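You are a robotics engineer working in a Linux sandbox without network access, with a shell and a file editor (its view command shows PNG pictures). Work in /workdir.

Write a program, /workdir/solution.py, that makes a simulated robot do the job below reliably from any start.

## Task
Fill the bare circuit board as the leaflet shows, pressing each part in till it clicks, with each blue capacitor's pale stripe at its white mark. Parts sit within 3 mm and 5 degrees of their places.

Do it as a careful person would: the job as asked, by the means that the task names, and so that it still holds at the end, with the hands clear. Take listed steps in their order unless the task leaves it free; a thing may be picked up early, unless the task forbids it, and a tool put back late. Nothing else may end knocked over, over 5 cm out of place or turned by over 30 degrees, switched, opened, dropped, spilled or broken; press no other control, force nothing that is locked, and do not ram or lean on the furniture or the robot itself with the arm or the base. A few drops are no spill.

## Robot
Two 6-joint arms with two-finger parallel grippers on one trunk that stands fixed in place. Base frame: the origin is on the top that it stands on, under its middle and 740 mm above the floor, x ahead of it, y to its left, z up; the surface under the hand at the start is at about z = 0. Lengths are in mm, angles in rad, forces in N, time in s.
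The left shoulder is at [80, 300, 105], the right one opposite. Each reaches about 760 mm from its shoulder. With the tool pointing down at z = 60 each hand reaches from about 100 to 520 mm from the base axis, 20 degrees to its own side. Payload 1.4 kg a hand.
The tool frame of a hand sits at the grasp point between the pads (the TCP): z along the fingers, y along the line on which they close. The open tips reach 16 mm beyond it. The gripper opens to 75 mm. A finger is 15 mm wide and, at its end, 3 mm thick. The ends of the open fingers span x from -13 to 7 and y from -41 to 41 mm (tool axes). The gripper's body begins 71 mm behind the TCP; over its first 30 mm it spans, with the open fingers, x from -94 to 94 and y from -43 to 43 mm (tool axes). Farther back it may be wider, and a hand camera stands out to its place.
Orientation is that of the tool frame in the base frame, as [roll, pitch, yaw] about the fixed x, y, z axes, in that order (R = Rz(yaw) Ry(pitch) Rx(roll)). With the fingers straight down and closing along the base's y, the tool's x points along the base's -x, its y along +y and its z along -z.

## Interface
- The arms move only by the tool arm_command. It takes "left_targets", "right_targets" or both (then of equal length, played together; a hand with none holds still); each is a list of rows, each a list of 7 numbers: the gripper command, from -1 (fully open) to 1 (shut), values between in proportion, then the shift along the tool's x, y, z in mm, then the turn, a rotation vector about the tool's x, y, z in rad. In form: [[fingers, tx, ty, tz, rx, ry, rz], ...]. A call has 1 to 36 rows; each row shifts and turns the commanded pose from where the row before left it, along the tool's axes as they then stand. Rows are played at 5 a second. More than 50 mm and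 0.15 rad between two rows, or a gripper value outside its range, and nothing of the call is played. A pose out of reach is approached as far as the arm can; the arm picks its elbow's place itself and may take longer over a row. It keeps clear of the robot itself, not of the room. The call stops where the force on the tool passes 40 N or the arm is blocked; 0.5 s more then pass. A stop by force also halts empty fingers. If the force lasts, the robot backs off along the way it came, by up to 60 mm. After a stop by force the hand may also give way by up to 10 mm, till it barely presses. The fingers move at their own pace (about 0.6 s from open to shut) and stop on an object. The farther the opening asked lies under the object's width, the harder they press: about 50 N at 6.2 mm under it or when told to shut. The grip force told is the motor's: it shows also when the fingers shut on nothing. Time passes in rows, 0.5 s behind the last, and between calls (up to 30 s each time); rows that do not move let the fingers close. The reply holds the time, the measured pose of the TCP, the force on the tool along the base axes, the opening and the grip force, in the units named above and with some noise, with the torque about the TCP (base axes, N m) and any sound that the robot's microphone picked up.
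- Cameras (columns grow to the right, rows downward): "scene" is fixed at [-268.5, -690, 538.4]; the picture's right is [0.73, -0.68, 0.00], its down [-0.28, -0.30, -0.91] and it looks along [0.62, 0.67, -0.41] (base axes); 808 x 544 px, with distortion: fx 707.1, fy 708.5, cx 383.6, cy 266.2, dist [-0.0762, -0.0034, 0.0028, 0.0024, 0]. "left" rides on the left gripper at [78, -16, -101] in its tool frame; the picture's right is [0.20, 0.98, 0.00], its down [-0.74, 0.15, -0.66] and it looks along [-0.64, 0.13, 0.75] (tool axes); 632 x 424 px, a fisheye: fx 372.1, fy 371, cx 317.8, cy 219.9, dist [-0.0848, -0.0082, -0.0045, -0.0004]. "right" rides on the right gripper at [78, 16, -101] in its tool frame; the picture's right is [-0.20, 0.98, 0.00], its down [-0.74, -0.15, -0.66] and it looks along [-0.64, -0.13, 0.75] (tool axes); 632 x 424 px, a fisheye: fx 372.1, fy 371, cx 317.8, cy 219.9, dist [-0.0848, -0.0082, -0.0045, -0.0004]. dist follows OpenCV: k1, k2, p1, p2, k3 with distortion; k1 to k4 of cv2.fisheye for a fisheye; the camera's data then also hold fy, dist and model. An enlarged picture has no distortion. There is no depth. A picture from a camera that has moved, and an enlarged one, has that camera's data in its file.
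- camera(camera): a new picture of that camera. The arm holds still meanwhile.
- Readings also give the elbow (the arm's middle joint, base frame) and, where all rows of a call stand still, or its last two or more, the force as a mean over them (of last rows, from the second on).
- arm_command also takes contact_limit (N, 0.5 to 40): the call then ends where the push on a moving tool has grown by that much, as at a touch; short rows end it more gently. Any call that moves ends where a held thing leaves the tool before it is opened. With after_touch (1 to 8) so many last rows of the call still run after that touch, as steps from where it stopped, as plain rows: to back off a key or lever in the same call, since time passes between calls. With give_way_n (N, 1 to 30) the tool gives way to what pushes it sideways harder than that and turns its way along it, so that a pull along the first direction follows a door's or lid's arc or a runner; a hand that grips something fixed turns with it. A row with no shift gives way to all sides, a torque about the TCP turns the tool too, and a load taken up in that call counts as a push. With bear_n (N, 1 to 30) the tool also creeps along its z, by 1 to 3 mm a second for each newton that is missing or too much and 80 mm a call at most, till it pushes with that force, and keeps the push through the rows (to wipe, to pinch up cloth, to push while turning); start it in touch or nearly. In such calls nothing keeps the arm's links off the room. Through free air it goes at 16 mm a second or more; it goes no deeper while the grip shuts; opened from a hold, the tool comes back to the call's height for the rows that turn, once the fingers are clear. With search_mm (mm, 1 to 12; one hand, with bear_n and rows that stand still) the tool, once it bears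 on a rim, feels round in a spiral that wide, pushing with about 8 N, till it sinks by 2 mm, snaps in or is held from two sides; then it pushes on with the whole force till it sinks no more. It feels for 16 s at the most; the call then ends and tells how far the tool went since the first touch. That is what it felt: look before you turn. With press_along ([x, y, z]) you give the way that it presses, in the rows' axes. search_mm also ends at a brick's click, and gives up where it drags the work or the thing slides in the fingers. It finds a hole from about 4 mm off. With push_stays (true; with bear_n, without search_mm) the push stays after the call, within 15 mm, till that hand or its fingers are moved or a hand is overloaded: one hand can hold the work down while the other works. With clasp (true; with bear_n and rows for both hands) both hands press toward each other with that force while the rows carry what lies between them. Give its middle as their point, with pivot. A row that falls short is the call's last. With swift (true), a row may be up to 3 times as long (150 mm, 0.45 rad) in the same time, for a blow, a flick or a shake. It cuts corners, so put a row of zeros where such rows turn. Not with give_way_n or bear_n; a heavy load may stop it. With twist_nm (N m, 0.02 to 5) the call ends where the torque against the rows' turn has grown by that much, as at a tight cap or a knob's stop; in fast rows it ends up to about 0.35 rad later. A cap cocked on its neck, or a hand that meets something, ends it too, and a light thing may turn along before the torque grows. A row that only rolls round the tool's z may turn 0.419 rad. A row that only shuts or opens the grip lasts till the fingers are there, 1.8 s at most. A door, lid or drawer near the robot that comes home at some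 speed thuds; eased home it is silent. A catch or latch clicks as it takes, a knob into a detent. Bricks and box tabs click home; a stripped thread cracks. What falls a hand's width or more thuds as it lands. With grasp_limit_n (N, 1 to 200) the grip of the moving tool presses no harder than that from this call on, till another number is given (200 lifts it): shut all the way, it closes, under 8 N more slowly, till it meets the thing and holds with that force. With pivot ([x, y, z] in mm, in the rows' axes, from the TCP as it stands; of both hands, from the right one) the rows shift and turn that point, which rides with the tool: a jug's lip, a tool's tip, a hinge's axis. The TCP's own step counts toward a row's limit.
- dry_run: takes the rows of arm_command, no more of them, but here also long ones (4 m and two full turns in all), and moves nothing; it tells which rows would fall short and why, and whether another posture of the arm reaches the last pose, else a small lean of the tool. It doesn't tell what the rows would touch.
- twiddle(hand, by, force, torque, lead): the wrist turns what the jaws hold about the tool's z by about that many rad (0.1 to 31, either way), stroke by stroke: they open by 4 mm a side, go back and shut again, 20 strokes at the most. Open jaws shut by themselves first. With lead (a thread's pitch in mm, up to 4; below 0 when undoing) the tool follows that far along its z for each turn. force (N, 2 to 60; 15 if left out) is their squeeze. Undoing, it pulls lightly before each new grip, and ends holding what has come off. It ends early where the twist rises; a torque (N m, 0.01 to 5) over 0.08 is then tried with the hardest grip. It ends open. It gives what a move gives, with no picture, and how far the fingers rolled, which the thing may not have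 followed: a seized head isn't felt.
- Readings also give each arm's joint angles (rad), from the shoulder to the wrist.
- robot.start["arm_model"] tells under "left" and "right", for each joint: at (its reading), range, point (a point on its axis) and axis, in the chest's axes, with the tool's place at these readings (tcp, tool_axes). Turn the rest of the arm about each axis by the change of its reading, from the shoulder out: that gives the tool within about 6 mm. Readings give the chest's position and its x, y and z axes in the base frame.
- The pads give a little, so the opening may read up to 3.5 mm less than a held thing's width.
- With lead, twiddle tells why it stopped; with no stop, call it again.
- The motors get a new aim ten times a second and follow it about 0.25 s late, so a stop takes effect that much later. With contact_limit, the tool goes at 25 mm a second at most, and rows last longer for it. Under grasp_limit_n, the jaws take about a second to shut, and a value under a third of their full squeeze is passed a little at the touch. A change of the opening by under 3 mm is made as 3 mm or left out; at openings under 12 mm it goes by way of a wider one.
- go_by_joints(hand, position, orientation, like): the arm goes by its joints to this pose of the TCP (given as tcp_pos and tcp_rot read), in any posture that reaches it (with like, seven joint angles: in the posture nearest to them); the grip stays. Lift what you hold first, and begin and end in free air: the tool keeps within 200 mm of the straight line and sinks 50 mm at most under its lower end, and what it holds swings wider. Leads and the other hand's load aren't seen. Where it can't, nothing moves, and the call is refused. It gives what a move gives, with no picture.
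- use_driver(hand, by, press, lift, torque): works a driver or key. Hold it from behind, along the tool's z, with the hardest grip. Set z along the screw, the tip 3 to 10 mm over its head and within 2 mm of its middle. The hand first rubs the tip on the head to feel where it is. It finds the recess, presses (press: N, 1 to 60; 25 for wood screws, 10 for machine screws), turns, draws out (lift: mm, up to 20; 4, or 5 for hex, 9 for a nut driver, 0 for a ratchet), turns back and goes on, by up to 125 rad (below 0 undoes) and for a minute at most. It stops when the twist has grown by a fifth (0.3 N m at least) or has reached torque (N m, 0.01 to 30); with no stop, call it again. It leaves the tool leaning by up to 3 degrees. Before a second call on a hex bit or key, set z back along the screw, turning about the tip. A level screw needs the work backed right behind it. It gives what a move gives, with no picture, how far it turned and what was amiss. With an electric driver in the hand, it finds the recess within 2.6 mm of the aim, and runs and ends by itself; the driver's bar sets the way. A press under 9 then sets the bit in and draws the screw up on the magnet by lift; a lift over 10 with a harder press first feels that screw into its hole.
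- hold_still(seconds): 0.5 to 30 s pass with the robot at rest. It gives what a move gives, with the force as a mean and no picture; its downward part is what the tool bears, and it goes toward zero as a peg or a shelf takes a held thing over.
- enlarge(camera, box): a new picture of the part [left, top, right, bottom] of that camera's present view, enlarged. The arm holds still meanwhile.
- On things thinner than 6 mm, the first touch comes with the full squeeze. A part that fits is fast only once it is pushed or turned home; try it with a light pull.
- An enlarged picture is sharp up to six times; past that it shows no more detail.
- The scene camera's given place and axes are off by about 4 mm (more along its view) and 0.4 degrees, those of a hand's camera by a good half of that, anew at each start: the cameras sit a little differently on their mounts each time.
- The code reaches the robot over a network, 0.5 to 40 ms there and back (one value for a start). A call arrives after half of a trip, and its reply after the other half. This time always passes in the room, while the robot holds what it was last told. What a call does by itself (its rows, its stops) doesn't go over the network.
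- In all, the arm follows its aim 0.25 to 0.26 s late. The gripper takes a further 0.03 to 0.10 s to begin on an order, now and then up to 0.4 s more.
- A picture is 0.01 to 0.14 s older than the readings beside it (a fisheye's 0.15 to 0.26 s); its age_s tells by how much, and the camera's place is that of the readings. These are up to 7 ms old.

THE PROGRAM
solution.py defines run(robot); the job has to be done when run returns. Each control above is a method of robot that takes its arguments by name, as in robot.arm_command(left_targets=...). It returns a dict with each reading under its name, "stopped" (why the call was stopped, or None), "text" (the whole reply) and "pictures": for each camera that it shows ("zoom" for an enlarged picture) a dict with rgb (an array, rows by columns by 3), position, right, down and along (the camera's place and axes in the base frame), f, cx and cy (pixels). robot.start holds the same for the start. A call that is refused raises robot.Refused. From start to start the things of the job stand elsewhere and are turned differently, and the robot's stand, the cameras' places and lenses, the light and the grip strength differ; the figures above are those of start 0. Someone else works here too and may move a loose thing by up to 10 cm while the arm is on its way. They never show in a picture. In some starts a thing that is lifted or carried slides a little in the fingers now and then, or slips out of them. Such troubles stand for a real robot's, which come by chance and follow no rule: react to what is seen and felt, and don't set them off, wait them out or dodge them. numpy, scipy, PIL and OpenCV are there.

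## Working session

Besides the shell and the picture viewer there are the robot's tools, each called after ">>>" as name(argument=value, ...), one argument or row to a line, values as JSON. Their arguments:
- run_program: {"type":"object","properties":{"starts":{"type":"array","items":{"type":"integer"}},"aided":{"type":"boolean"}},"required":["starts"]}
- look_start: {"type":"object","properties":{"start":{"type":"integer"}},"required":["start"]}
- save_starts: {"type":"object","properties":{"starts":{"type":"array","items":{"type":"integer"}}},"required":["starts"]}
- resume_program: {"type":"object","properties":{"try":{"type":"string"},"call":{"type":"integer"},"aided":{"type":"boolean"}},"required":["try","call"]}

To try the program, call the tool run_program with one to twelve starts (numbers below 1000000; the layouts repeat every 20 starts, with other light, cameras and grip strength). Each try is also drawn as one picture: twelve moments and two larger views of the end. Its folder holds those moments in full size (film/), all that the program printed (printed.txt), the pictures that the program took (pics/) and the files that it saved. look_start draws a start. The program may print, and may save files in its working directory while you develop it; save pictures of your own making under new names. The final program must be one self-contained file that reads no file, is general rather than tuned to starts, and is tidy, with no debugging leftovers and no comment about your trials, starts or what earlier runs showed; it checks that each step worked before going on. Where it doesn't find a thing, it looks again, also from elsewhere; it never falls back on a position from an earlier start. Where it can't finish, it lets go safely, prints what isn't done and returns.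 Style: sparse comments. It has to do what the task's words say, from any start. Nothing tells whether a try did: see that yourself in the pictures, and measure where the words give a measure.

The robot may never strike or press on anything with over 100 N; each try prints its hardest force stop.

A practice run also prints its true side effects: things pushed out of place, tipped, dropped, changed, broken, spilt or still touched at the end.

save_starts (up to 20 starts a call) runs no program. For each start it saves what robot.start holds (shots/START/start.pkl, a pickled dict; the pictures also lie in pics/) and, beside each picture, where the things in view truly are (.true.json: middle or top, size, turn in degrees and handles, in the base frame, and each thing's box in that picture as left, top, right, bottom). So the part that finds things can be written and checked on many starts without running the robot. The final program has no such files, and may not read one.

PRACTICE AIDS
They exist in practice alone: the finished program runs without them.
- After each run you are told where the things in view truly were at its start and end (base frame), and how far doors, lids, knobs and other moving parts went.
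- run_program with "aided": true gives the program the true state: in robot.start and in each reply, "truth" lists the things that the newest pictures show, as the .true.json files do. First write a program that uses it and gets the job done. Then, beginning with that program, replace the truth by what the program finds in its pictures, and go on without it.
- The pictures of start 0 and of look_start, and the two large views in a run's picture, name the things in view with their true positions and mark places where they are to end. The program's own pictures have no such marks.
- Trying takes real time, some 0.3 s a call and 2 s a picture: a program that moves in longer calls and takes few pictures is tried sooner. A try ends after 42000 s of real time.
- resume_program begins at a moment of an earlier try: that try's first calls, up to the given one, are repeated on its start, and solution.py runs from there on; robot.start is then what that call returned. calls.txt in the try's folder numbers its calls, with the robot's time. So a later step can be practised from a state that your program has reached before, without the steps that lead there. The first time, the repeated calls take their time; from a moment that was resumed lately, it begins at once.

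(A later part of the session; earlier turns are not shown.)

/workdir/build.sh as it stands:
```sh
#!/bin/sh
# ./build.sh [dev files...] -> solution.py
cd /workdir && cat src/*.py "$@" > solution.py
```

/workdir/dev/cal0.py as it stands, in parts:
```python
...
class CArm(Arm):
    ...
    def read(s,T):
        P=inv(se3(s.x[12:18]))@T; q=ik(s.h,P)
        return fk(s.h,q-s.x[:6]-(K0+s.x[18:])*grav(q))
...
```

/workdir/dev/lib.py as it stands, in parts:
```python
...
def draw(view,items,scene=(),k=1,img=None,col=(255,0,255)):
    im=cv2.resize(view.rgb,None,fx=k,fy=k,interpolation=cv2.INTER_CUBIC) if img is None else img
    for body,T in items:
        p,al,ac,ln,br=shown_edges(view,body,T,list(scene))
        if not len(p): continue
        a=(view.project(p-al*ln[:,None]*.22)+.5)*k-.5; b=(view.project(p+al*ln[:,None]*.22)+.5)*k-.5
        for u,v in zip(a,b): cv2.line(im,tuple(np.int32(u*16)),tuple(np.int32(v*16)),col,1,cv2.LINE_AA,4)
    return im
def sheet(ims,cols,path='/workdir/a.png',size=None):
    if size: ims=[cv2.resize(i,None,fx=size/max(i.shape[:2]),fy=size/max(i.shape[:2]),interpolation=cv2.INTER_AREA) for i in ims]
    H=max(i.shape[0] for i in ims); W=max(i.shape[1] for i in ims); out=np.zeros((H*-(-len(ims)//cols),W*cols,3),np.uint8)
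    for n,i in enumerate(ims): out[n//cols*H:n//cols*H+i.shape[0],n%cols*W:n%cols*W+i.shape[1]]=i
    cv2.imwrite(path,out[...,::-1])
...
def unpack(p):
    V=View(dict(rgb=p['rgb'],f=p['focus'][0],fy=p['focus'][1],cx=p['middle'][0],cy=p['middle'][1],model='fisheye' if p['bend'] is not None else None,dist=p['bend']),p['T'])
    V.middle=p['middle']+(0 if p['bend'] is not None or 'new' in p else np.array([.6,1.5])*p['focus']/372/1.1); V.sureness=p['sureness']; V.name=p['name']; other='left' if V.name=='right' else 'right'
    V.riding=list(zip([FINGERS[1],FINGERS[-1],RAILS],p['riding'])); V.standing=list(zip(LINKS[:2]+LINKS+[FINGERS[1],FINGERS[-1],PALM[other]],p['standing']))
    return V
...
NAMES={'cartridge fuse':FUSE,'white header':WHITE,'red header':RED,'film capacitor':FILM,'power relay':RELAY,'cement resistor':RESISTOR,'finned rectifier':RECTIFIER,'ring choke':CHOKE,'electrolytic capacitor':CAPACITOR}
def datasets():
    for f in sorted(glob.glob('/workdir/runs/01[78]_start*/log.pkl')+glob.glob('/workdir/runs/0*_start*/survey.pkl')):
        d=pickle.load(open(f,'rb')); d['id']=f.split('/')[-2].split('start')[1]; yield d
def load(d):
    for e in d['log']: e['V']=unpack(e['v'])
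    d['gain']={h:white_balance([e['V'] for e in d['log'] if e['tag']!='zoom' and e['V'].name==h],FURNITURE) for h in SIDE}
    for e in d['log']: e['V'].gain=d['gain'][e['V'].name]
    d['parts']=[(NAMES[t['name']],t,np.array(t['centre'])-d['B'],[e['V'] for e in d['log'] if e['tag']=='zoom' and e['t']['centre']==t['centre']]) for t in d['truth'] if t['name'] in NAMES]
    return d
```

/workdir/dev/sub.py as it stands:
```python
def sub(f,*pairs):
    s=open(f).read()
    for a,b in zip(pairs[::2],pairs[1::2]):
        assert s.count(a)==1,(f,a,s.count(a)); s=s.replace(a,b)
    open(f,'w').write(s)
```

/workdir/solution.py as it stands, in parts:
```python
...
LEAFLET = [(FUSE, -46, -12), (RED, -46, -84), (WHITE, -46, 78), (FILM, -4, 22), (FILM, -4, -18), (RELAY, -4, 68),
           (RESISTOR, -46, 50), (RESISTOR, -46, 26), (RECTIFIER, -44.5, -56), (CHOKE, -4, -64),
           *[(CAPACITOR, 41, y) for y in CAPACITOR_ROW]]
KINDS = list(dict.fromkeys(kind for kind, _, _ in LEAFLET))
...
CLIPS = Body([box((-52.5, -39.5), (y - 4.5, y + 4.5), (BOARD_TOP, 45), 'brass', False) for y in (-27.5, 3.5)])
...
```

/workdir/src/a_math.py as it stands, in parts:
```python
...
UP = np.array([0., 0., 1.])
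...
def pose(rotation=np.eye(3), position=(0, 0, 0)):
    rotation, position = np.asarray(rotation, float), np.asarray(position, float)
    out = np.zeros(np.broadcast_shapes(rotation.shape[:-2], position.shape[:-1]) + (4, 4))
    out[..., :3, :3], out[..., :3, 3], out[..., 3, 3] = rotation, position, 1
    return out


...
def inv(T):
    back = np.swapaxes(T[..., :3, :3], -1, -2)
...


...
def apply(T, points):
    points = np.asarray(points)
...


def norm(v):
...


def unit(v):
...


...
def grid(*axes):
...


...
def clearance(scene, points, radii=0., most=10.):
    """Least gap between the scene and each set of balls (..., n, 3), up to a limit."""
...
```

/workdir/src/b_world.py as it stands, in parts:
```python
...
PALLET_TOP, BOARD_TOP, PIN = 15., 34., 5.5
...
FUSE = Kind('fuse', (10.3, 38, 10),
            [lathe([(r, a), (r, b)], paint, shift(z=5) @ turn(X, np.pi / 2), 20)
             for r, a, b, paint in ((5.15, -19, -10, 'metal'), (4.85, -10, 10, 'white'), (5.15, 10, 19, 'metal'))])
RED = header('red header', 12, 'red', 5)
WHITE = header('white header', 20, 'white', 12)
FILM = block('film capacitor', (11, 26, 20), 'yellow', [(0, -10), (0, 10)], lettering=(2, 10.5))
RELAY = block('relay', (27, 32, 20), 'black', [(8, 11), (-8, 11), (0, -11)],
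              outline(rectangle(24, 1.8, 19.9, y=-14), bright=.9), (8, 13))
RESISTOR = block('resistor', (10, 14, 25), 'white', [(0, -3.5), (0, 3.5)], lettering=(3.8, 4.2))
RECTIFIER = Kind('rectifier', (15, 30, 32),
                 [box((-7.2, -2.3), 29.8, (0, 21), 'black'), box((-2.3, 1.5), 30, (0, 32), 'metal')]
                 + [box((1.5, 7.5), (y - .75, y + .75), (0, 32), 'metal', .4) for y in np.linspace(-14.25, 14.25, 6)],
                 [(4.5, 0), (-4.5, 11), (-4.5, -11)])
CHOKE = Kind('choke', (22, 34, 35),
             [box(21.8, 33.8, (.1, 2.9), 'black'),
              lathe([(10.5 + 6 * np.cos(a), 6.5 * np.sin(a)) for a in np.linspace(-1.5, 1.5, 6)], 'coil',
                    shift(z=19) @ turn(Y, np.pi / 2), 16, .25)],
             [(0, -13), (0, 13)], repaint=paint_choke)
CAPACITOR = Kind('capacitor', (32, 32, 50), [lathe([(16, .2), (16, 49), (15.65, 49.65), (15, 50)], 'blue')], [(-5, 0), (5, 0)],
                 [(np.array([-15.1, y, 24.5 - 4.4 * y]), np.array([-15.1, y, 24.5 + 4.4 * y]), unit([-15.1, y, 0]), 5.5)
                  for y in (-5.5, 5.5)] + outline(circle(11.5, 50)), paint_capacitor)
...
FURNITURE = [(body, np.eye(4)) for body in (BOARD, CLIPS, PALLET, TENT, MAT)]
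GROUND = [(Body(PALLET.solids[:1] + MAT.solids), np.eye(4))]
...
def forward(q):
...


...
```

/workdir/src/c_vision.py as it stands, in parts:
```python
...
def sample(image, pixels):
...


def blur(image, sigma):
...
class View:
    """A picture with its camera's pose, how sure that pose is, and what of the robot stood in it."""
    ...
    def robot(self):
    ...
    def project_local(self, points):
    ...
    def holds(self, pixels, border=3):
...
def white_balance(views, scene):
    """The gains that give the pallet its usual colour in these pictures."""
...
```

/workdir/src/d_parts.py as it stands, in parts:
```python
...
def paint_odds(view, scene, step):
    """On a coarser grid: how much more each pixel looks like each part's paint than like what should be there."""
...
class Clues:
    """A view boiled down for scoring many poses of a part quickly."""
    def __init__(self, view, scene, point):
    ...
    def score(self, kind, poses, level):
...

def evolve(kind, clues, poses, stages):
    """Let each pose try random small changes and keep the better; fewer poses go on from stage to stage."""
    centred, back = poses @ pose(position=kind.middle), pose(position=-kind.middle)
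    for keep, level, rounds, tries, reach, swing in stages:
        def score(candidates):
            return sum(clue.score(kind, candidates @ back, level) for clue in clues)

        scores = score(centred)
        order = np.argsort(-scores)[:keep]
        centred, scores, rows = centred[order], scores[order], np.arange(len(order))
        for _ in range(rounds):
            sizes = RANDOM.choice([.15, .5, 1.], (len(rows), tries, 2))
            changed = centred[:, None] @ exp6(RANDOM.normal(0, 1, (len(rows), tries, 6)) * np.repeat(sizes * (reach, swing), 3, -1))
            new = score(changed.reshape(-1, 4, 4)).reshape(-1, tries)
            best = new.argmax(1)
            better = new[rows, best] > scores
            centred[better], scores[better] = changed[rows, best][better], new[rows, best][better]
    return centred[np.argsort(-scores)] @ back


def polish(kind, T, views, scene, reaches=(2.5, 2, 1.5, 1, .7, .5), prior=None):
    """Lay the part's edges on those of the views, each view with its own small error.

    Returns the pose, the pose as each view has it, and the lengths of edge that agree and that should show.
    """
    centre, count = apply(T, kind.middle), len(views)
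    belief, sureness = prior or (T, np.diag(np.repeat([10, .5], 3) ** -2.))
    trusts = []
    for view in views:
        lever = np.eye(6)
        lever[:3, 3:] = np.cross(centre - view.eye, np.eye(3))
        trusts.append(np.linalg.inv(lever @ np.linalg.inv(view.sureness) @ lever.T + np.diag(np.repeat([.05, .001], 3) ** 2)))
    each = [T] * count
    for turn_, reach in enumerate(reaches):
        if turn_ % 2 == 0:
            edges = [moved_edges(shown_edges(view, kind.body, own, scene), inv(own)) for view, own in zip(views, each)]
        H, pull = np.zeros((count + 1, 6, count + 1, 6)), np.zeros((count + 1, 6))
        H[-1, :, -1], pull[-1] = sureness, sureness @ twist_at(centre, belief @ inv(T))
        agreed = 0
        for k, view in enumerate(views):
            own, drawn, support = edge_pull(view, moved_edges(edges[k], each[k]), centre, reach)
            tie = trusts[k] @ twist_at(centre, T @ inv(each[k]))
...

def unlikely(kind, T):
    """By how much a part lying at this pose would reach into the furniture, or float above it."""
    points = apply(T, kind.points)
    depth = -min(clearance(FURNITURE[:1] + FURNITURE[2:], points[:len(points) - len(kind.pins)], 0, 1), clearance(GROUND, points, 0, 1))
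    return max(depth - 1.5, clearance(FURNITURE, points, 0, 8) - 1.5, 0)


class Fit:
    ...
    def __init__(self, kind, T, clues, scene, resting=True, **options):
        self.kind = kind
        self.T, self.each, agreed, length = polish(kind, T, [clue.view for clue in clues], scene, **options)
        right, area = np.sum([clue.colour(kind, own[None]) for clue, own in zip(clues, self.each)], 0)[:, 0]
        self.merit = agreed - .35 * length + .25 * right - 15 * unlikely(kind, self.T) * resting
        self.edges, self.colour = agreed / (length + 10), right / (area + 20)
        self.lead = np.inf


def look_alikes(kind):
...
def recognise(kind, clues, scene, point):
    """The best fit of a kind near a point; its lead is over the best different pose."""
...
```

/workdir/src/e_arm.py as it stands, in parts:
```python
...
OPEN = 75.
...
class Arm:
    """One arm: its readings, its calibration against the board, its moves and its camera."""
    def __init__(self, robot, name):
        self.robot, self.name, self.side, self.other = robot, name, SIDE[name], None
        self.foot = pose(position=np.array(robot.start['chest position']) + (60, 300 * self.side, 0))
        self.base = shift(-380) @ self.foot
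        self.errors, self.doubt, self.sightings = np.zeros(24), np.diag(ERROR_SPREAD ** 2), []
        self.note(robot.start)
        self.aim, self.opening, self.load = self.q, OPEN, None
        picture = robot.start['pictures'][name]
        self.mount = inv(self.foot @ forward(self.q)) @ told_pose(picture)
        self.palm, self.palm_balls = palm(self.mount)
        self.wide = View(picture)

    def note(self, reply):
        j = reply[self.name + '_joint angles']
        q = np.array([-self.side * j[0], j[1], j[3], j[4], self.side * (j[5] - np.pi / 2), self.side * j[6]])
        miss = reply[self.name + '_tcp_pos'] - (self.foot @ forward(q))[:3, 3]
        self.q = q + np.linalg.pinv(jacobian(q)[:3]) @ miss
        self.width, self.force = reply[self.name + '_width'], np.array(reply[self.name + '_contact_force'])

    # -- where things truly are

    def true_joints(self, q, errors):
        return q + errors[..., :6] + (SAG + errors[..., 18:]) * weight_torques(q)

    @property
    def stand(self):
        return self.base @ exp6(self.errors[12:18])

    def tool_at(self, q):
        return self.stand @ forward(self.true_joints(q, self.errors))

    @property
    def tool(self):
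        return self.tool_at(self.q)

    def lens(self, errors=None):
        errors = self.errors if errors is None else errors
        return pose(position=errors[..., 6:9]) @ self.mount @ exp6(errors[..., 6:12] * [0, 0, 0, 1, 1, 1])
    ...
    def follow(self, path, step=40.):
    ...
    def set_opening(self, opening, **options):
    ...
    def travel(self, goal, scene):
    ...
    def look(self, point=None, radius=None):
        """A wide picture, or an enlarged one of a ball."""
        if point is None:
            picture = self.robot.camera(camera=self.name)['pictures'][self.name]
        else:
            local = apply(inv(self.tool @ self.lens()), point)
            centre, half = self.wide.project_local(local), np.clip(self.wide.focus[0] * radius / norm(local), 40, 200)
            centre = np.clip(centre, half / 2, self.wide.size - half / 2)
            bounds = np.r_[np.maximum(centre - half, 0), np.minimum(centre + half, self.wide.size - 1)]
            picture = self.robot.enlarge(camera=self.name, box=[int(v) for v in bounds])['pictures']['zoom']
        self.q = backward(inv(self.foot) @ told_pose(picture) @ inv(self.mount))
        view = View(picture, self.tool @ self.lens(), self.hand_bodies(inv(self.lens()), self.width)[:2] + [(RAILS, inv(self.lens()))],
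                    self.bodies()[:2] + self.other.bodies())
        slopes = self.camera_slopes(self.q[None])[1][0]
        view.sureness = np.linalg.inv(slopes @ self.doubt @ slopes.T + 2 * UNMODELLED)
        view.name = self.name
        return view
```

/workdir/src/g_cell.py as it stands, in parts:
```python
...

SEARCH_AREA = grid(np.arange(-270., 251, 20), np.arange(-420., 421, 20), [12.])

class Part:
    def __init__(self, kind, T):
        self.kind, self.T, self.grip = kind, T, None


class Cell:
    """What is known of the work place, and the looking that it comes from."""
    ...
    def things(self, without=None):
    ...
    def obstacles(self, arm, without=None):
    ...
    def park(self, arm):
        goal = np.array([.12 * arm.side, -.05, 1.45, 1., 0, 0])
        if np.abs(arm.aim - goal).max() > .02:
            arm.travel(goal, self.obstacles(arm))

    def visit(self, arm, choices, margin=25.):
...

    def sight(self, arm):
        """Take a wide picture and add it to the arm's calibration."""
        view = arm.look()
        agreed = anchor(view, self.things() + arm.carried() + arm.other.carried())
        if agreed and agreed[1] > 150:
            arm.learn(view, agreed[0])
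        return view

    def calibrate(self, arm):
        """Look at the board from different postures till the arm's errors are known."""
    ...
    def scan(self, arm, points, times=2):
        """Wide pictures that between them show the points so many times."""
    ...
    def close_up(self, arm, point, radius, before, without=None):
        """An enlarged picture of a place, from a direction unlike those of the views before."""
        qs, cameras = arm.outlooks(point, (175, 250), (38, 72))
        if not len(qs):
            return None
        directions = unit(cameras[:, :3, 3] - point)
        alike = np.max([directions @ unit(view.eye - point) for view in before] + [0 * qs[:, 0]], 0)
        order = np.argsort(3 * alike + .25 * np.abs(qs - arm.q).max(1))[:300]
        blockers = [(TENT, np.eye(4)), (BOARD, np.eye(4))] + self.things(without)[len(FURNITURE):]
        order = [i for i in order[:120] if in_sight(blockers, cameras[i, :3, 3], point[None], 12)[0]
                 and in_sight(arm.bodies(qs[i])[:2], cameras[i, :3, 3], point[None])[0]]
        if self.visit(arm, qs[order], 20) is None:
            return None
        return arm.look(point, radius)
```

View /workdir/a.png

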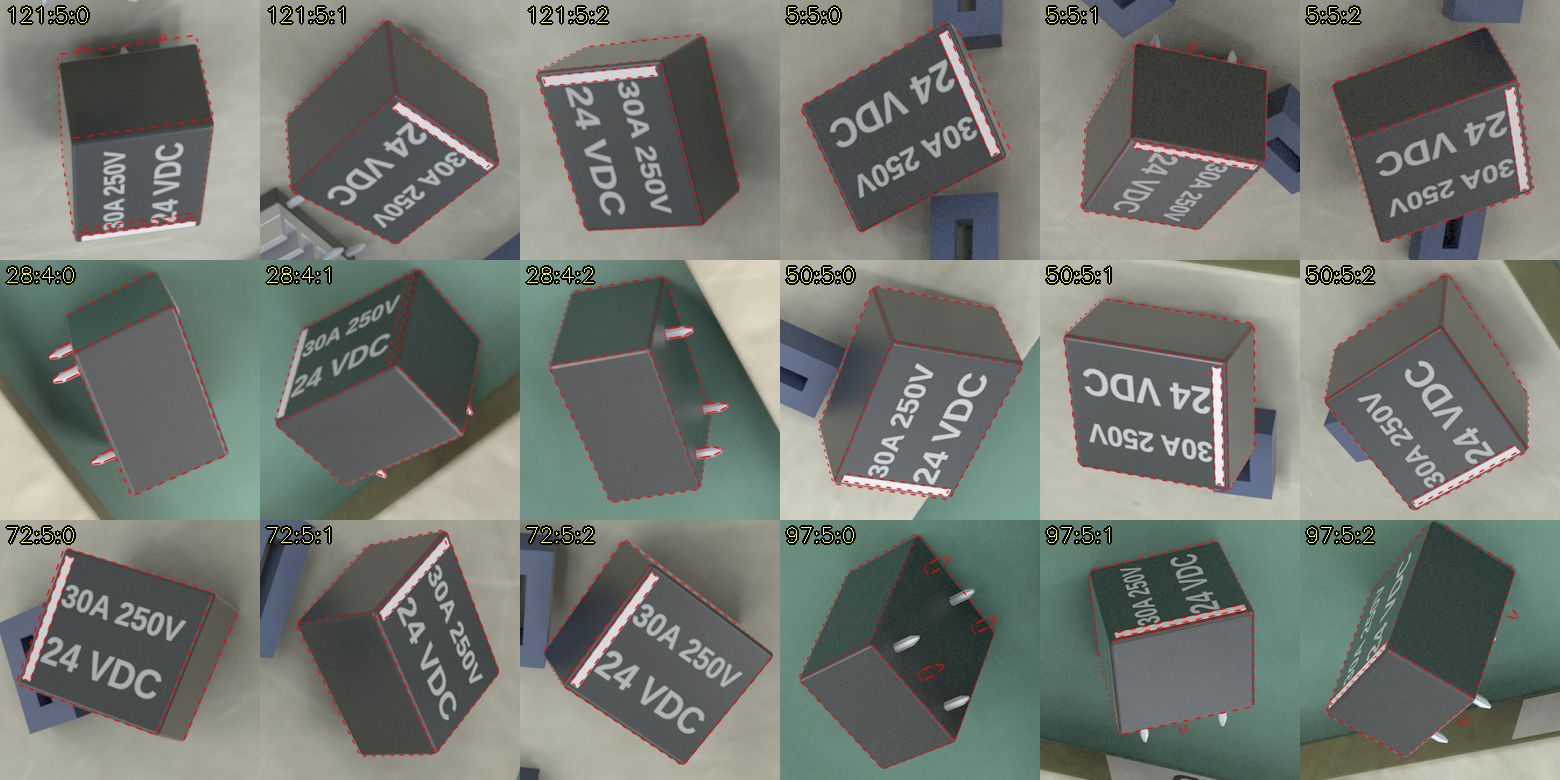

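```bash
cd /workdir && python3 - <<'E'
exec(open('dev/sub.py').read())
sub('src/b_world.py',"19.9, y=-14)","19.9, y=14)")
sub('src/d_parts.py',"def polish(kind, T, views, scene, reaches=(2.5, 2, 1.5, 1, .7, .5), prior=None):","def polish(kind, T, views, scene, reaches=(2, 1.5, 1.2, 1, .7, .5), prior=None, each=None):",
"    each = [T] * count\n","    each = each or [T] * count\n",
"polish(kind, T, [clue.view for clue in clues], scene, **options)","polish(kind, T, [clue.view for clue in clues], scene,\n                                                   each=[clue.slide(kind, T) for clue in clues], **options)",
"""

def evolve(""","""
    def slide(self, kind, T, reach=3.):
        \"\"\"The pose, shifted across the view to where it suits this picture best.\"\"\"
        ray = unit(apply(T, kind.middle) - self.view.eye)
        right = unit(np.cross(self.view.T[:3, Y], ray))
        steps = grid(*[np.linspace(-reach, reach, 9)] * 2)
        poses = pose(position=steps @ [right, np.cross(ray, right)]) @ T
        return poses[np.argmax(self.score(kind, poses, 1) - 20 * (norm(steps) / reach) ** 2)]


def evolve(""")
E
cat >> src/d_parts.py <<'E'


# The paints that give a thing away, the kinds that it may then be, and its rough radius.
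SIGNS = [(('blue', 'stripe'), [CAPACITOR], 16), (('yellow',), [FILM], 9), (('red',), [RED], 6), (('coil',), [CHOKE], 11),
         (('black',), [RELAY, CHOKE, RECTIFIER], 12), (('metal',), [RECTIFIER, FUSE, RELAY], 8),
         (('white', 'metal'), [WHITE, RESISTOR, FUSE, RECTIFIER], 6)]


def strangers(views, scene, area):
    """Places where the views agree on a part's paint that the scene doesn't explain: strength, point and sign."""
    xs, ys = (np.arange(area[:, k].min() - 10, area[:, k].max() + 11, 3) for k in (X, Y))
    ground = grid(xs, ys, [200.])
    ground[:, Z] = np.maximum(PALLET_TOP * (GROUND[0][0].solids[0].distance(ground * (1, 1, 0) + 5 * UP) < 3),
                              BOARD_TOP * (np.abs(ground[:, :2]) < (66, 96)).all(1))
    total, count = np.zeros((2, len(SIGNS), len(ground)))
    for view in views:
        odds, depth, known = paint_odds(view, scene, 2)
        for k, (paints, _, radius) in enumerate(SIGNS):
            local = apply(inv(view.T), ground + radius * UP)
            pixels, distance = view.project_local(local), norm(local)
            near = np.flatnonzero(view.holds(pixels, 2) & (distance < 480))
            cells = (pixels[near, ::-1] - .5)[None] / 2
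            shown = (sample(np.float32(known), cells)[0] > .9) & (sample(depth, cells)[0] > distance[near] - radius)
            weight = shown * np.minimum(300 / distance[near], 1) ** 2
            total[k, near] += weight * sample(np.float32(np.maximum(np.max([odds[p] for p in paints], 0), 0)), cells)[0]
            count[k, near] += weight
    found = []
    for sign, sums, counts in zip(SIGNS, total, count):
        heat = blur((sums / (counts + .3)).reshape(len(xs), len(ys)), sign[2] / 3 * .6)
        peaks = np.flatnonzero((heat == ndimage.maximum_filter(heat, sign[2] * 2 // 3 + 1)) & (heat > .1))
        found += [(heat.flat[k], ground[k] + sign[2] * UP, sign) for k in peaks]
    return sorted(found, key=lambda item: -item[0])
E
cat > dev/det.py <<'E'
exec(open('/workdir/dev/lib.py').read())
cv2.setNumThreads(1); ims=[]
for d in map(load,datasets()):
    vs=[e['V'] for e in d['log'] if e['tag']!='zoom']; t0=time.process_time()
    F=strangers(vs,FURNITURE,SEARCH_AREA); used=set(); S=''
    for k,t,c,_ in d['parts']:
        m=[(s,norm(p-c)) for i,(s,p,g) in enumerate(F) if k in g[1] and norm(p-c)<k.body.radius+3]; used|={i for i,(s,p,g) in enumerate(F) if norm(p-c)<k.body.radius+12}
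        S+=' %s %.2f/%.0f'%(k.name[:3],*max(m+[(0,0)]))
    print(d['id'],len(vs),'%.1fs'%(time.process_time()-t0),S); fl=[f for i,f in enumerate(F) if i not in used]
    print('   false',len(fl),' '.join('%s%.2f(%d,%d)'%(g[0][0],s,*p[:2]) for s,p,g in fl[:8]))
E
OMP_NUM_THREADS=1 python3 dev/fitall.py; OMP_NUM_THREADS=1 python3 dev/det.py
```

```text
121 9 choke 3 [ 0.44 -0.38  0.35] 100 97 e0.35 c0.54 lead 449 t1.0 BAD
28 5 resistor 1 [-0.44 -2.21 -0.58] 91 90 e0.70 c0.45 lead 19 t0.2 BAD
28 6 resistor 3 [-0.81  0.37  1.8 ] 90 90 e0.52 c0.52 lead 61 t0.6 BAD
97 9 choke 3 [-0.61 -0.33 -0.55] 100 97 e0.38 c0.43 lead 417 t0.9 BAD
fuse 6 bias [ 0.07 -0.21  0.89] e [0.43 0.51] c [0.5  0.53]
red header 5 bias [-0.12  0.02  0.64] e [0.74 0.8 ] c [0.61 0.68]
white header 5 bias [ 0.11 -0.06  0.65] e [0.66 0.78] c [0.42 0.64]
film capacitor 12 bias [ 0.09 -0.22  0.14] e [0.51 0.64] c [0.53 0.76]
relay 6 bias [-0.35 -0.4   0.67] e [0.51 0.63] c [0.39 0.66]
resistor 10 bias [-0.15  0.22  0.72] e [0.51 0.62] c [0.43 0.61]
rectifier 6 bias [0.04 0.04 0.28] e [0.62 0.68] c [0.38 0.66]
choke 4 bias [-0.09  0.04  0.28] e [0.42 0.44] c [0.21 0.53]
capacitor 24 bias [-0.11  0.08  0.66] e [0.39 0.47] c [0.28 0.76]
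5 36 3.0s  fus 0.80/6 whi 0.85/3 red 0.77/2 fil 0.81/4 fil 0.80/5 rel 0.76/3 res 0.87/4 res 0.87/3 rec 0.83/5 cho 0.43/6 cap 0.82/4 cap 0.80/1 cap 0.78/2 cap 0.78/5
   false 102 white0.84(-274,-109) metal0.84(-274,-109) white0.82(-271,353) metal0.82(-280,-256) white0.82(-280,-259) metal0.82(-271,350) white0.77(-265,377) black0.72(-280,341)
121 37 3.1s  fus 0.76/10 whi 0.85/4 red 0.77/4 fil 0.78/4 fil 0.66/4 rel 0.72/6 res 0.87/3 res 0.83/7 rec 0.81/5 cho 0.51/14 cap 0.49/17 cap 0.82/1 cap 0.50/19 cap 0.81/2
   false 121 white0.82(-280,-151) metal0.82(-280,-298) white0.82(-280,-292) metal0.81(-280,-151) white0.81(-280,296) metal0.81(-280,296) white0.74(-265,-274) black0.71(-274,299)
28 37 3.1s  fus 0.69/11 red 0.71/2 fil 0.77/5 fil 0.79/4 rel 0.71/4 res 0.88/2 res 0.88/3 rec 0.65/11 cho 0.51/18 cap 0.83/3 cap 0.43/25 cap 0.81/3 cap 0.76/3
   false 129 white0.34(-115,-253) metal0.32(-112,-253) white0.31(-7,-181) white0.31(77,104) white0.30(77,-94) white0.29(-10,-253) white0.28(98,242) white0.28(-115,164)
50 36 3.1s  fus 0.70/12 whi 0.87/2 red 0.74/3 fil 0.77/5 fil 0.78/4 rel 0.77/2 res 0.85/2 res 0.89/3 rec 0.82/4 cho 0.48/6 cap 0.75/5 cap 0.83/4 cap 0.83/2 cap 0.79/1
   false 124 white0.31(-115,-253) white0.28(80,89) white0.28(-118,-289) white0.28(77,-94) white0.28(77,101) metal0.27(-112,-253) white0.26(-115,164) white0.25(-7,-181)
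72 36 3.1s  fus 0.75/14 whi 0.88/2 red 0.65/5 fil 0.77/4 fil 0.81/3 rel 0.77/2 res 0.87/7 res 0.86/5 rec 0.80/3 cho 0.47/14 cap 0.81/3 cap 0.76/2 cap 0.81/1 cap 0.78/1
   false 114 white0.31(77,-94) white0.30(98,242) white0.29(-115,266) white0.29(-118,-256) metal0.29(-112,-256) white0.26(-115,-160) white0.26(101,170) white0.26(-7,-181)
97 35 2.9s  fus 0.72/13 whi 0.84/3 red 0.75/5 fil 0.67/5 fil 0.73/4 rel 0.48/6 res 0.85/2 res 0.87/1 rec 0.79/9 cho 0.46/5 cap 0.72/2 cap 0.80/5 cap 0.77/2 cap 0.76/2
   false 113 white0.32(-106,269) white0.31(101,242) white0.28(80,-88) white0.28(101,170) metal0.28(-112,-256) white0.28(74,173) white0.27(-10,254) white0.27(-106,164)
```

```bash
cd /workdir && python3 - <<'E'
exec(open('dev/sub.py').read())
sub('src/d_parts.py',"def unlikely(kind, T):","def unlikely(kind, T, scene):","would reach into the furniture, or float above it.","would reach into other things, or float above them.",
"    depth = -min(clearance(FURNITURE[:1] + FURNITURE[2:], points[:len(points) - len(kind.pins)], 0, 1), clearance(GROUND, points, 0, 1))\n    return max(depth - 1.5, clearance(FURNITURE, points, 0, 8) - 1.5, 0)",
"    solid = [item for item in scene if item[0] is not CLIPS]\n    depth = -min(clearance(solid, points[:len(points) - len(kind.pins)], 0, 1), clearance(GROUND, points, 0, 1))\n    return max(depth - 1.5, clearance(scene, points, 0, 8) - 1.5, 0)",
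"self.merit = agreed - .35 * length + .25 * right - 15 * unlikely(kind, self.T) * resting","self.amiss = unlikely(kind, self.T, scene) if resting else 0\n        self.merit = agreed - .35 * length + .25 * right - 15 * self.amiss",
"        self.lead = np.inf\n","        self.lead = np.inf\n        self.quality = self.edges + .5 * self.colour - .05 * self.amiss\n")
sub('src/e_arm.py',"        view.name = self.name\n","        view.name, view.gain = self.name, self.gain\n","        self.wide = View(picture)\n","        self.wide, self.gain = View(picture), np.ones(3)\n")
sub('src/g_cell.py',"SEARCH_AREA = grid(np.arange(-270., 251, 20), np.arange(-420., 421, 20), [12.])","SEARCH_AREA = grid(np.arange(-290., 251, 20), np.arange(-420., 421, 20), [12.])\nGOOD_FIT = .5",
"""    def __init__(self, kind, T):
        self.kind, self.T, self.grip = kind, T, None
""","""    def __init__(self, kind, T, quality=1.):
        self.kind, self.T, self.quality, self.grip = kind, T, quality, None

    @property
    def middle(self):
        return apply(self.T, self.kind.middle)
""",
"""    def sight(self, arm):
        \"\"\"Take a wide picture and add it to the arm's calibration.\"\"\"
        view = arm.look()
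""","""    def sight(self, arm, point=None, radius=None):
        \"\"\"Take a picture, anchor it on the furniture, and add it to the arm's calibration.\"\"\"
        view = arm.look(point, radius)
""",
"        return arm.look(point, radius)\n","""        return self.sight(arm, point, radius)

    def inspect(self, point, kinds, radius, without=None):
        \"\"\"Look at a place from several sides; returns the best fit of these kinds and the views.\"\"\"
        scene, views, fit = self.things(without), [], None
        arms = sorted(self.arms, key=lambda arm: abs(norm(arm.stand[:2, 3] - point[:2]) - 340) - 80 * arm.parked)
        arms = sorted(self.arms, key=lambda arm: abs(norm(arm.stand[:2, 3] - point[:2]) - 340) + 80 * arm.parked)
        for count in (3, 4, 5):
            while arms and len(views) < count:
                self.park(arms[0].other)
                view = self.close_up(arms[0], point, radius, views, without)
                if view is None:
                    arms.pop(0)
                else:
                    views.append(view)
            if len(views) < (count if fit else 1):
                break
            clues = [Clues(view, scene, point) for view in views]
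            fit = max((recognise(kind, clues, scene, point) for kind in kinds), key=lambda fit: fit.merit)
            if fit.quality < GOOD_FIT - .2 or fit.quality > GOOD_FIT + .1 and fit.lead > 30:
                break
            point, arms = apply(fit.T, fit.kind.middle), arms[::-1]
        return fit, views

    def missing(self):
        found = [part.kind for part in self.loose + self.seated + [arm.load for arm in self.arms if arm.load]]
        return [kind for kind in KINDS for _ in range(sum(k is kind for k, _, _ in LEAFLET) - found.count(kind))]

    def within_reach(self, points):
        x, y, _ = apply(self.arms[0].foot @ inv(self.arms[0].stand), points).T
        return (x > 108) & (np.abs(y) < 560)

    def search(self, views, area):
        \"\"\"Inspect what these views show and the scene doesn't explain, the clearest first, till no part is missing.\"\"\"
        tried = []
        for least in (.4, .22):
            if not self.missing():
                break
            found = [item for item in strangers(views, self.things(), area) if item[0] > least and self.within_reach(item[1])][:40]
            if least > .3:
                found.sort(key=lambda item: (item[1][Y] > -40, SIGNS.index(item[2]), -item[0]))
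            for _, point, (_, kinds, radius) in found:
                known = self.things()[len(FURNITURE):]
                if (set(kinds) & set(self.missing()) and clearance(known, point[None]) > 3
                        and not any(set(kinds) <= set(same) and norm(point - place) < 20 for place, same in tried)
                        and len(tried) < 6):
                    fit, _ = self.inspect(point, kinds, 2.2 * radius + 26)
                    DEBUG(point, kinds, fit, _)
                    if fit and fit.quality > GOOD_FIT:
                        self.loose.append(Part(fit.kind, fit.T, fit.quality))
                    else:
                        tried.append((point, kinds))

    def survey(self):
        views = []
        for arm in self.arms:
            own = self.calibrate(arm)
            own += self.scan(arm, SEARCH_AREA[(SEARCH_AREA[:, Y] * arm.side > -30) & self.within_reach(SEARCH_AREA)])
            arm.gain[:] = white_balance(own, FURNITURE)
            self.park(arm)
            views += own
        self.search(views, SEARCH_AREA)
        self.surveyed = True
""","""        goal = np.array([.12 * arm.side, -.05, 1.45, 1., 0, 0])
        if np.abs(arm.aim - goal).max() > .02:
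            arm.travel(goal, self.obstacles(arm))
""","""        if not arm.parked:
            arm.travel(arm.home, self.obstacles(arm))
""")
sub('src/g_cell.py',"        arms = sorted(self.arms, key=lambda arm: abs(norm(arm.stand[:2, 3] - point[:2]) - 340) - 80 * arm.parked)\n","")
sub('src/e_arm.py',"        self.aim, self.opening, self.load = self.q, OPEN, None\n","        self.aim, self.opening, self.load = self.q, OPEN, None\n        self.home = np.array([.12 * self.side, -.05, 1.45, 1., 0, 0])\n",
"    # -- where things truly are\n","""    @property
    def parked(self):
        return np.abs(self.aim - self.home).max() < .02

    # -- where things truly are
""")
E
cat > dev/survey.py <<'E'

import pickle,time
LOG=[]
def pack(v): return dict(new=1,rgb=v.rgb,T=v.T,focus=v.focus,middle=v.middle,bend=v.bend,sureness=v.sureness,name=v.name,gain=v.gain,riding=[T for b,T in v.riding],standing=[T for b,T in v.standing])
def DEBUG(point,kinds,fit,views): LOG.append(dict(point=point,kinds=[k.name for k in kinds],fit=fit and dict(vars(fit),kind=fit.kind.name),views=[pack(v) for v in views]))
def run(robot):
    np.set_printoptions(precision=1,suppress=True,linewidth=170); cv2.setNumThreads(1)
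    th=robot.start['truth']; th=th['things'] if isinstance(th,dict) else th
    c=Cell(robot); R={}
    for a in c.arms: a.follow([a.q-(0,.15,.05,0,0,0)]); a.set_opening(0)
    for a in c.arms:
        c.park(a); R[a.name]=[a.q-a.aim]
        T=a.foot@forward(a.home); r=robot.go_by_joints(hand=a.name,position=T[:3,3].tolist(),orientation=Rotation.from_matrix(T[:3,:3]).as_euler('xyz').tolist()); a.note(r); R[a.name].append(a.q-a.aim)
    play=Arm.play
    def logged(self,qs,**o):
        t=play(self,qs,**o); R[self.name].append(np.r_[self.q-self.aim,self.aim,np.sign(self.aim-[self.aim,self.aim,self.aim,self.aim,*qs][-4])]); return t
    Arm.play=logged
    try: c.survey()
    finally:
        pickle.dump(dict(truth=th,log=LOG,R=R,loose=[(p.kind.name,p.T,p.quality) for p in c.loose],arms={a.name:dict(errors=a.errors,base=a.base,mount=a.mount,doubt=a.doubt,foot=a.foot,sightings=a.sightings) for a in c.arms}),open('found.pkl','wb'))
    print(len(LOG),[k.name for k in c.missing()],round(time.process_time()))
E
./build.sh dev/survey.py
```

```text
(no output)
```

>>> run_program(
  starts=[0,1,2],
  aided=true,
)

```text
start 0: the program ran to its end; ended at 386 s after 170 calls; force stops 0; side effects: none; picture: runs/020_start0/film.png
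truly, at the start (base frame, mm): cartridge fuse middle [470.0, -222.0, 20.0], turned 106.0 degrees; white header middle [179.0, 164.0, 20.0], turned -83.0 degrees; red header middle [153.0, -103.0, 9.0], turned -90.0 degrees; film capacitor middle [316.0, 172.0, 21.0], turned 111.0 degrees; film capacitor middle [314.0, -300.0, 21.0], turned -101.0 degrees; power relay middle [214.0, 109.0, 29.0], turned 132.0 degrees; cement resistor middle [211.0, -85.0, 20.0], turned 135.0 degrees; cement resistor middle [140.0, 126.0, 5.0], turned 166.0 degrees; finned rectifier middle [263.0, 37.0, 23.0], turned -13.0 degrees; ring choke middle [462.0, -33.0, 25.0], turned -112.0 degrees; electrolytic capacitor middle [408.0, 144.0, 31.0], turned 47.0 degrees; electrolytic capacitor middle [474.0, 65.0, 31.0], turned 9.0 degrees; electrolytic capacitor middle [472.0, -164.0, 31.0], turned -116.0 degrees; electrolytic capacitor middle [465.0, -339.0, 31.0], turned -137.0 degrees; bare board middle [353.0, -70.0, 38.0], turned -90.0 degrees; board kit pallet middle [443.0, -70.0, 20.0], turned -90.0 degrees
truly, at the end (base frame, mm): cartridge fuse middle [470.0, -222.0, 20.0], turned 106.0 degrees; white header middle [179.0, 164.0, 20.0], turned -83.0 degrees; red header middle [153.0, -103.0, 9.0], turned -90.0 degrees; film capacitor middle [316.0, 172.0, 21.0], turned 111.0 degrees; film capacitor middle [314.0, -300.0, 21.0], turned -101.0 degrees; power relay middle [214.0, 109.0, 29.0], turned 132.0 degrees; cement resistor middle [211.0, -85.0, 20.0], turned 135.0 degrees; cement resistor middle [140.0, 126.0, 5.0], turned 166.0 degrees; finned rectifier middle [263.0, 37.0, 23.0], turned -13.0 degrees; ring choke middle [462.0, -33.0, 25.0], turned -112.0 degrees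; electrolytic capacitor middle [408.0, 144.0, 31.0], turned 47.0 degrees; electrolytic capacitor middle [474.0, 65.0, 31.0], turned 9.0 degrees; electrolytic capacitor middle [472.0, -164.0, 31.0], turned -116.0 degrees; electrolytic capacitor middle [465.0, -339.0, 31.0], turned -137.0 degrees; bare board middle [353.0, -70.0, 38.0], turned -90.0 degrees; leaflet middle [614.0, -70.0, 148.0], turned -90.0 degrees
15 [] 45

start 1: the program crashed; ended at 18 s after 12 calls; force stops 0; side effects: none; picture: runs/020_start1/film.png
truly, at the start (base frame, mm): cartridge fuse middle [188.0, -53.0, 20.0], turned -143.0 degrees; white header middle [237.0, 112.0, 20.0], turned -170.0 degrees; red header middle [297.0, 52.0, 20.0], turned -162.0 degrees; film capacitor middle [395.0, 202.0, 21.0], turned 65.0 degrees; film capacitor middle [271.0, -387.0, 13.0], turned -9.0 degrees; power relay middle [222.0, -134.0, 28.0], turned -91.0 degrees; cement resistor middle [365.0, 169.0, 20.0], turned -153.0 degrees; cement resistor middle [399.0, 239.0, 12.0], turned 5.0 degrees; finned rectifier middle [232.0, -189.0, 24.0], turned -17.0 degrees; ring choke middle [236.0, 14.0, 25.0], turned -71.0 degrees; electrolytic capacitor middle [438.0, 160.0, 45.0], turned -90.0 degrees; electrolytic capacitor middle [466.0, 36.0, 31.0], turned 104.0 degrees; electrolytic capacitor middle [438.0, -230.0, 45.0], turned -90.0 degrees; electrolytic capacitor middle [473.0, -325.0, 31.0], turned -2.0 degrees; bare board middle [353.0, -70.0, 38.0], turned -90.0 degrees; board kit pallet middle [443.0, -70.0, 20.0], turned -90.0 degrees
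truly, at the end (base frame, mm): cartridge fuse middle [188.0, -53.0, 20.0], turned -143.0 degrees; white header middle [237.0, 112.0, 20.0], turned -170.0 degrees; red header middle [297.0, 52.0, 20.0], turned -162.0 degrees; film capacitor middle [395.0, 202.0, 21.0], turned 65.0 degrees; film capacitor middle [271.0, -387.0, 13.0], turned -9.0 degrees; power relay middle [222.0, -134.0, 28.0], turned -91.0 degrees; cement resistor middle [365.0, 169.0, 20.0], turned -153.0 degrees; cement resistor middle [399.0, 239.0, 12.0], turned 5.0 degrees; finned rectifier middle [232.0, -189.0, 24.0], turned -17.0 degrees; ring choke middle [236.0, 14.0, 25.0], turned -71.0 degrees; electrolytic capacitor middle [438.0, 160.0, 45.0], turned -90.0 degrees; electrolytic capacitor middle [466.0, 36.0, 31.0], turned 104.0 degrees; electrolytic capacitor middle [438.0, -230.0, 45.0], turned -90.0 degrees; electrolytic capacitor middle [473.0, -325.0, 31.0], turned -2.0 degrees; bare board middle [353.0, -70.0, 38.0], turned -90.0 degrees; board kit pallet middle [443.0, -70.0, 20.0], turned -90.0 degrees
Traceback (most recent call last):
  File "solution.py", line 1360, in run
    try: c.survey()
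         ~~~~~~~~^^
  File "solution.py", line 1336, in survey
    own = self.calibrate(arm)
  File "solution.py", line 1240, in calibrate
    raise Setback(f'the {arm.name} hand did not find the board')
<run_path>.Setback: the left hand did not find the board

start 2: the program ran to its end; ended at 412 s after 183 calls; force stops 0; side effects: none; picture: runs/020_start2/film.png
truly, at the start (base frame, mm): cartridge fuse middle [414.0, -446.0, 5.0], turned -150.0 degrees; white header middle [468.0, 193.0, 10.0], turned 174.0 degrees; red header middle [573.0, -393.0, 20.0], turned 179.0 degrees; film capacitor middle [345.0, 124.0, 21.0], turned 127.0 degrees; film capacitor middle [323.0, -331.0, 21.0], turned 12.0 degrees; power relay middle [279.0, 5.0, 28.0], turned -65.0 degrees; cement resistor middle [535.0, 33.0, 20.0], turned 84.0 degrees; cement resistor middle [204.0, 158.0, 7.0], turned 10.0 degrees; finned rectifier middle [244.0, -268.0, 23.0], turned 142.0 degrees; ring choke middle [301.0, -170.0, 25.0], turned 50.0 degrees; electrolytic capacitor middle [436.0, 142.0, 31.0], turned 72.0 degrees; electrolytic capacitor middle [505.0, 76.0, 31.0], turned 106.0 degrees; electrolytic capacitor middle [537.0, -281.0, 31.0], turned 20.0 degrees; electrolytic capacitor middle [488.0, -398.0, 31.0], turned 5.0 degrees; bare board middle [403.0, -120.0, 38.0], turned -90.0 degrees; board kit pallet middle [493.0, -120.0, 20.0], turned -90.0 degrees
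truly, at the end (base frame, mm): cartridge fuse middle [414.0, -446.0, 5.0], turned -150.0 degrees; white header middle [468.0, 193.0, 10.0], turned 174.0 degrees; red header middle [573.0, -393.0, 20.0], turned 179.0 degrees; film capacitor middle [345.0, 124.0, 21.0], turned 127.0 degrees; film capacitor middle [323.0, -331.0, 21.0], turned 12.0 degrees; power relay middle [279.0, 5.0, 28.0], turned -65.0 degrees; cement resistor middle [535.0, 33.0, 20.0], turned 84.0 degrees; cement resistor middle [204.0, 158.0, 7.0], turned 10.0 degrees; finned rectifier middle [244.0, -268.0, 23.0], turned 142.0 degrees; ring choke middle [301.0, -170.0, 25.0], turned 50.0 degrees; electrolytic capacitor middle [436.0, 142.0, 31.0], turned 72.0 degrees; electrolytic capacitor middle [505.0, 76.0, 31.0], turned 106.0 degrees; electrolytic capacitor middle [537.0, -281.0, 31.0], turned 20.0 degrees; electrolytic capacitor middle [488.0, -398.0, 31.0], turned 5.0 degrees; bare board middle [403.0, -120.0, 38.0], turned -90.0 degrees; test meter middle [613.0, 620.0, 70.0], turned -90.0 degrees
15 [] 50
```

```bash
cd /workdir && cut -c1-150 runs/020_start1/calls.txt; ls runs/020_start1/pics; cat > dev/chk.py <<'E'
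exec(open('/workdir/dev/lib.py').read())
BY={k.name:k for k in KINDS}
for f in sys.argv[1:]:
    d=pickle.load(open(f+'/found.pkl','rb')); B=np.array([t for t in d['truth'] if t['name']=='bare board'][0]['centre'][:2]+[0]); S=''; worst=0
    for n,e in enumerate(d['log']):
        F=e['fit']
        if not F: S+=f' [{n} noview {e["point"]}]'; continue
        k=BY[F['kind']]; m=apply(F['T'],k.body.centre); t=min(d['truth'],key=lambda t:norm(t['centre']-B-m)); err=norm(t['centre']-B-m)
        ok=NAMES.get(t['name']) is k and err<3 and (k is FUSE or abs(np.degrees(np.arccos(F['T'][2,2]))-t['tilt'])<5)
        if not ok or F['quality']<.62 or F['lead']<25: S+=f"\n   {n} {k.name} {'ok' if ok else 'WRONG'} q{F['quality']:.2f} e{F['edges']:.2f} c{F['colour']:.2f} lead{F['lead']:.0f} m{F['merit']:.0f} v{len(e['views'])} err{err:.1f} at {m.round()}"
        else: worst=max(worst,err)
    print(f,len(d['loose']),'worst %.1f'%worst,S)
E
python3 dev/chk.py runs/020_start0 runs/020_start2; python3 - <<'E'
import pickle,numpy as np
np.set_printoptions(precision=1,suppress=True,linewidth=170)
for s in (0,1,2):
  d=pickle.load(open(f'/workdir/runs/020_start{s}/found.pkl','rb'))
  for h,R in d['R'].items():
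    print(s,h,R[0]*1e3,R[1]*1e3, (np.mean([r[:6] for r in R[2:]],0)*1e3,np.std([r[:6] for r in R[2:]],0)*1e3) if len(R)>2 else '')
E
```

```text
1 1.6 s arm_command
2 3.5 s arm_command
3 5.0 s arm_command
4 6.9 s arm_command
5 9.0 s arm_command
6 9.7 s go_by_joints
7 11.9 s arm_command
8 12.6 s go_by_joints
9 15.9 s arm_command
10 16.0 s camera
11 18.2 s arm_command
12 18.2 s camera
000_left.json
000_left.png
000_right.json
000_right.png
000_scene.json
000_scene.png
012_left.json
012_left.png
015_left.json
015_left.png
runs/020_start0 14 worst 1.2 
   3 fuse WRONG q0.02 e0.20 c0.47 leadinf m-98 v3 err18.5 at [ 111. -141.    6.]
runs/020_start2 14 worst 1.5 
   3 red header WRONG q0.75 e0.49 c0.57 lead57 m135 v3 err5.3 at [ 174. -276.   18.]
   6 fuse WRONG q0.05 e0.28 c0.36 leadinf m-96 v3 err16.2 at [  19. -323.   -9.]
0 left [ 5.2 10.8 -9.   4.8 -7.2 -2.9] [ 3.4  3.8 -1.4  3.1 -5.1 -2.9] (array([-0.1,  0.1, -2.9,  2.4,  0.6, -1.3]), array([4.9, 6.6, 6.3, 4.7, 5.8, 5.9]))
0 right [ 0.5  0.3 -4.6 10.5 -2.   2.9] [ 3.   0.8 -0.4  3.8 -3.2  2. ] (array([ 0.5, -0.7,  1.6, -1.5,  0.7, -0. ]), array([3.4, 5.3, 7. , 6.7, 4.7, 4.9]))
1 left [-6.  10.5 -7.2  7.4  0.7  1.9] [-3.6 10.5 -7.   7.7 -0.1  0.1] (array([-2.5, -3.7, -3.1,  1.1,  2.2, -0.1]), array([6.7, 1.4, 5.3, 8.6, 6.8, 7.8]))
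1 right [ 3.9  3.9 -0.7  8.7 -1.8 -2.1] [ 3.4  3.5 -1.   5.  -2.  -2. ] 
2 left [ 0.5  5.7 -3.1  4.4 -3.6 -3.1] [-1.   5.9 -3.2  4.8 -1.8 -2. ] (array([ 0.8,  0.1,  3.8, -4. ,  0.9,  1.2]), array([3.7, 6.3, 7.4, 6. , 4.6, 5.2]))
2 right [ 5.6  0.8  0.1  7.2 -2.9 -5.1] [ 1.5  1.5  0.6  5.3 -2.  -5.1] (array([-3.8, -5.3,  9.2, -4.9,  1.7,  3.7]), array([3.9, 5.7, 6.7, 5.5, 5.1, 5.4]))
```

```bash
cd /workdir && python3 - <<'E'
exec(open('/workdir/dev/lib.py').read())
ims=[cv2.imread(f'runs/020_start1/pics/{n}_left.png')[...,::-1] for n in('012','015')]
d=pickle.load(open('runs/020_start2/found.pkl','rb')); e=d['log'][3]
for p,T in zip(e['views'],e['fit']['each']): ims.append(draw(unpack(p),[(RED.body,T)],col=(0,255,0)))
print(e['fit']['amiss'],[np.linalg.inv(p['sureness']).diagonal()**.5 for p in e['views']])
sheet(ims,3,size=500)
E
```

```text
0.5151434 [array([0.6 , 0.62, 0.61, 0.  , 0.  , 0.  ]), array([0.66, 0.62, 0.66, 0.  , 0.  , 0.  ]), array([0.6 , 0.52, 0.52, 0.  , 0.  , 0.  ])]
```

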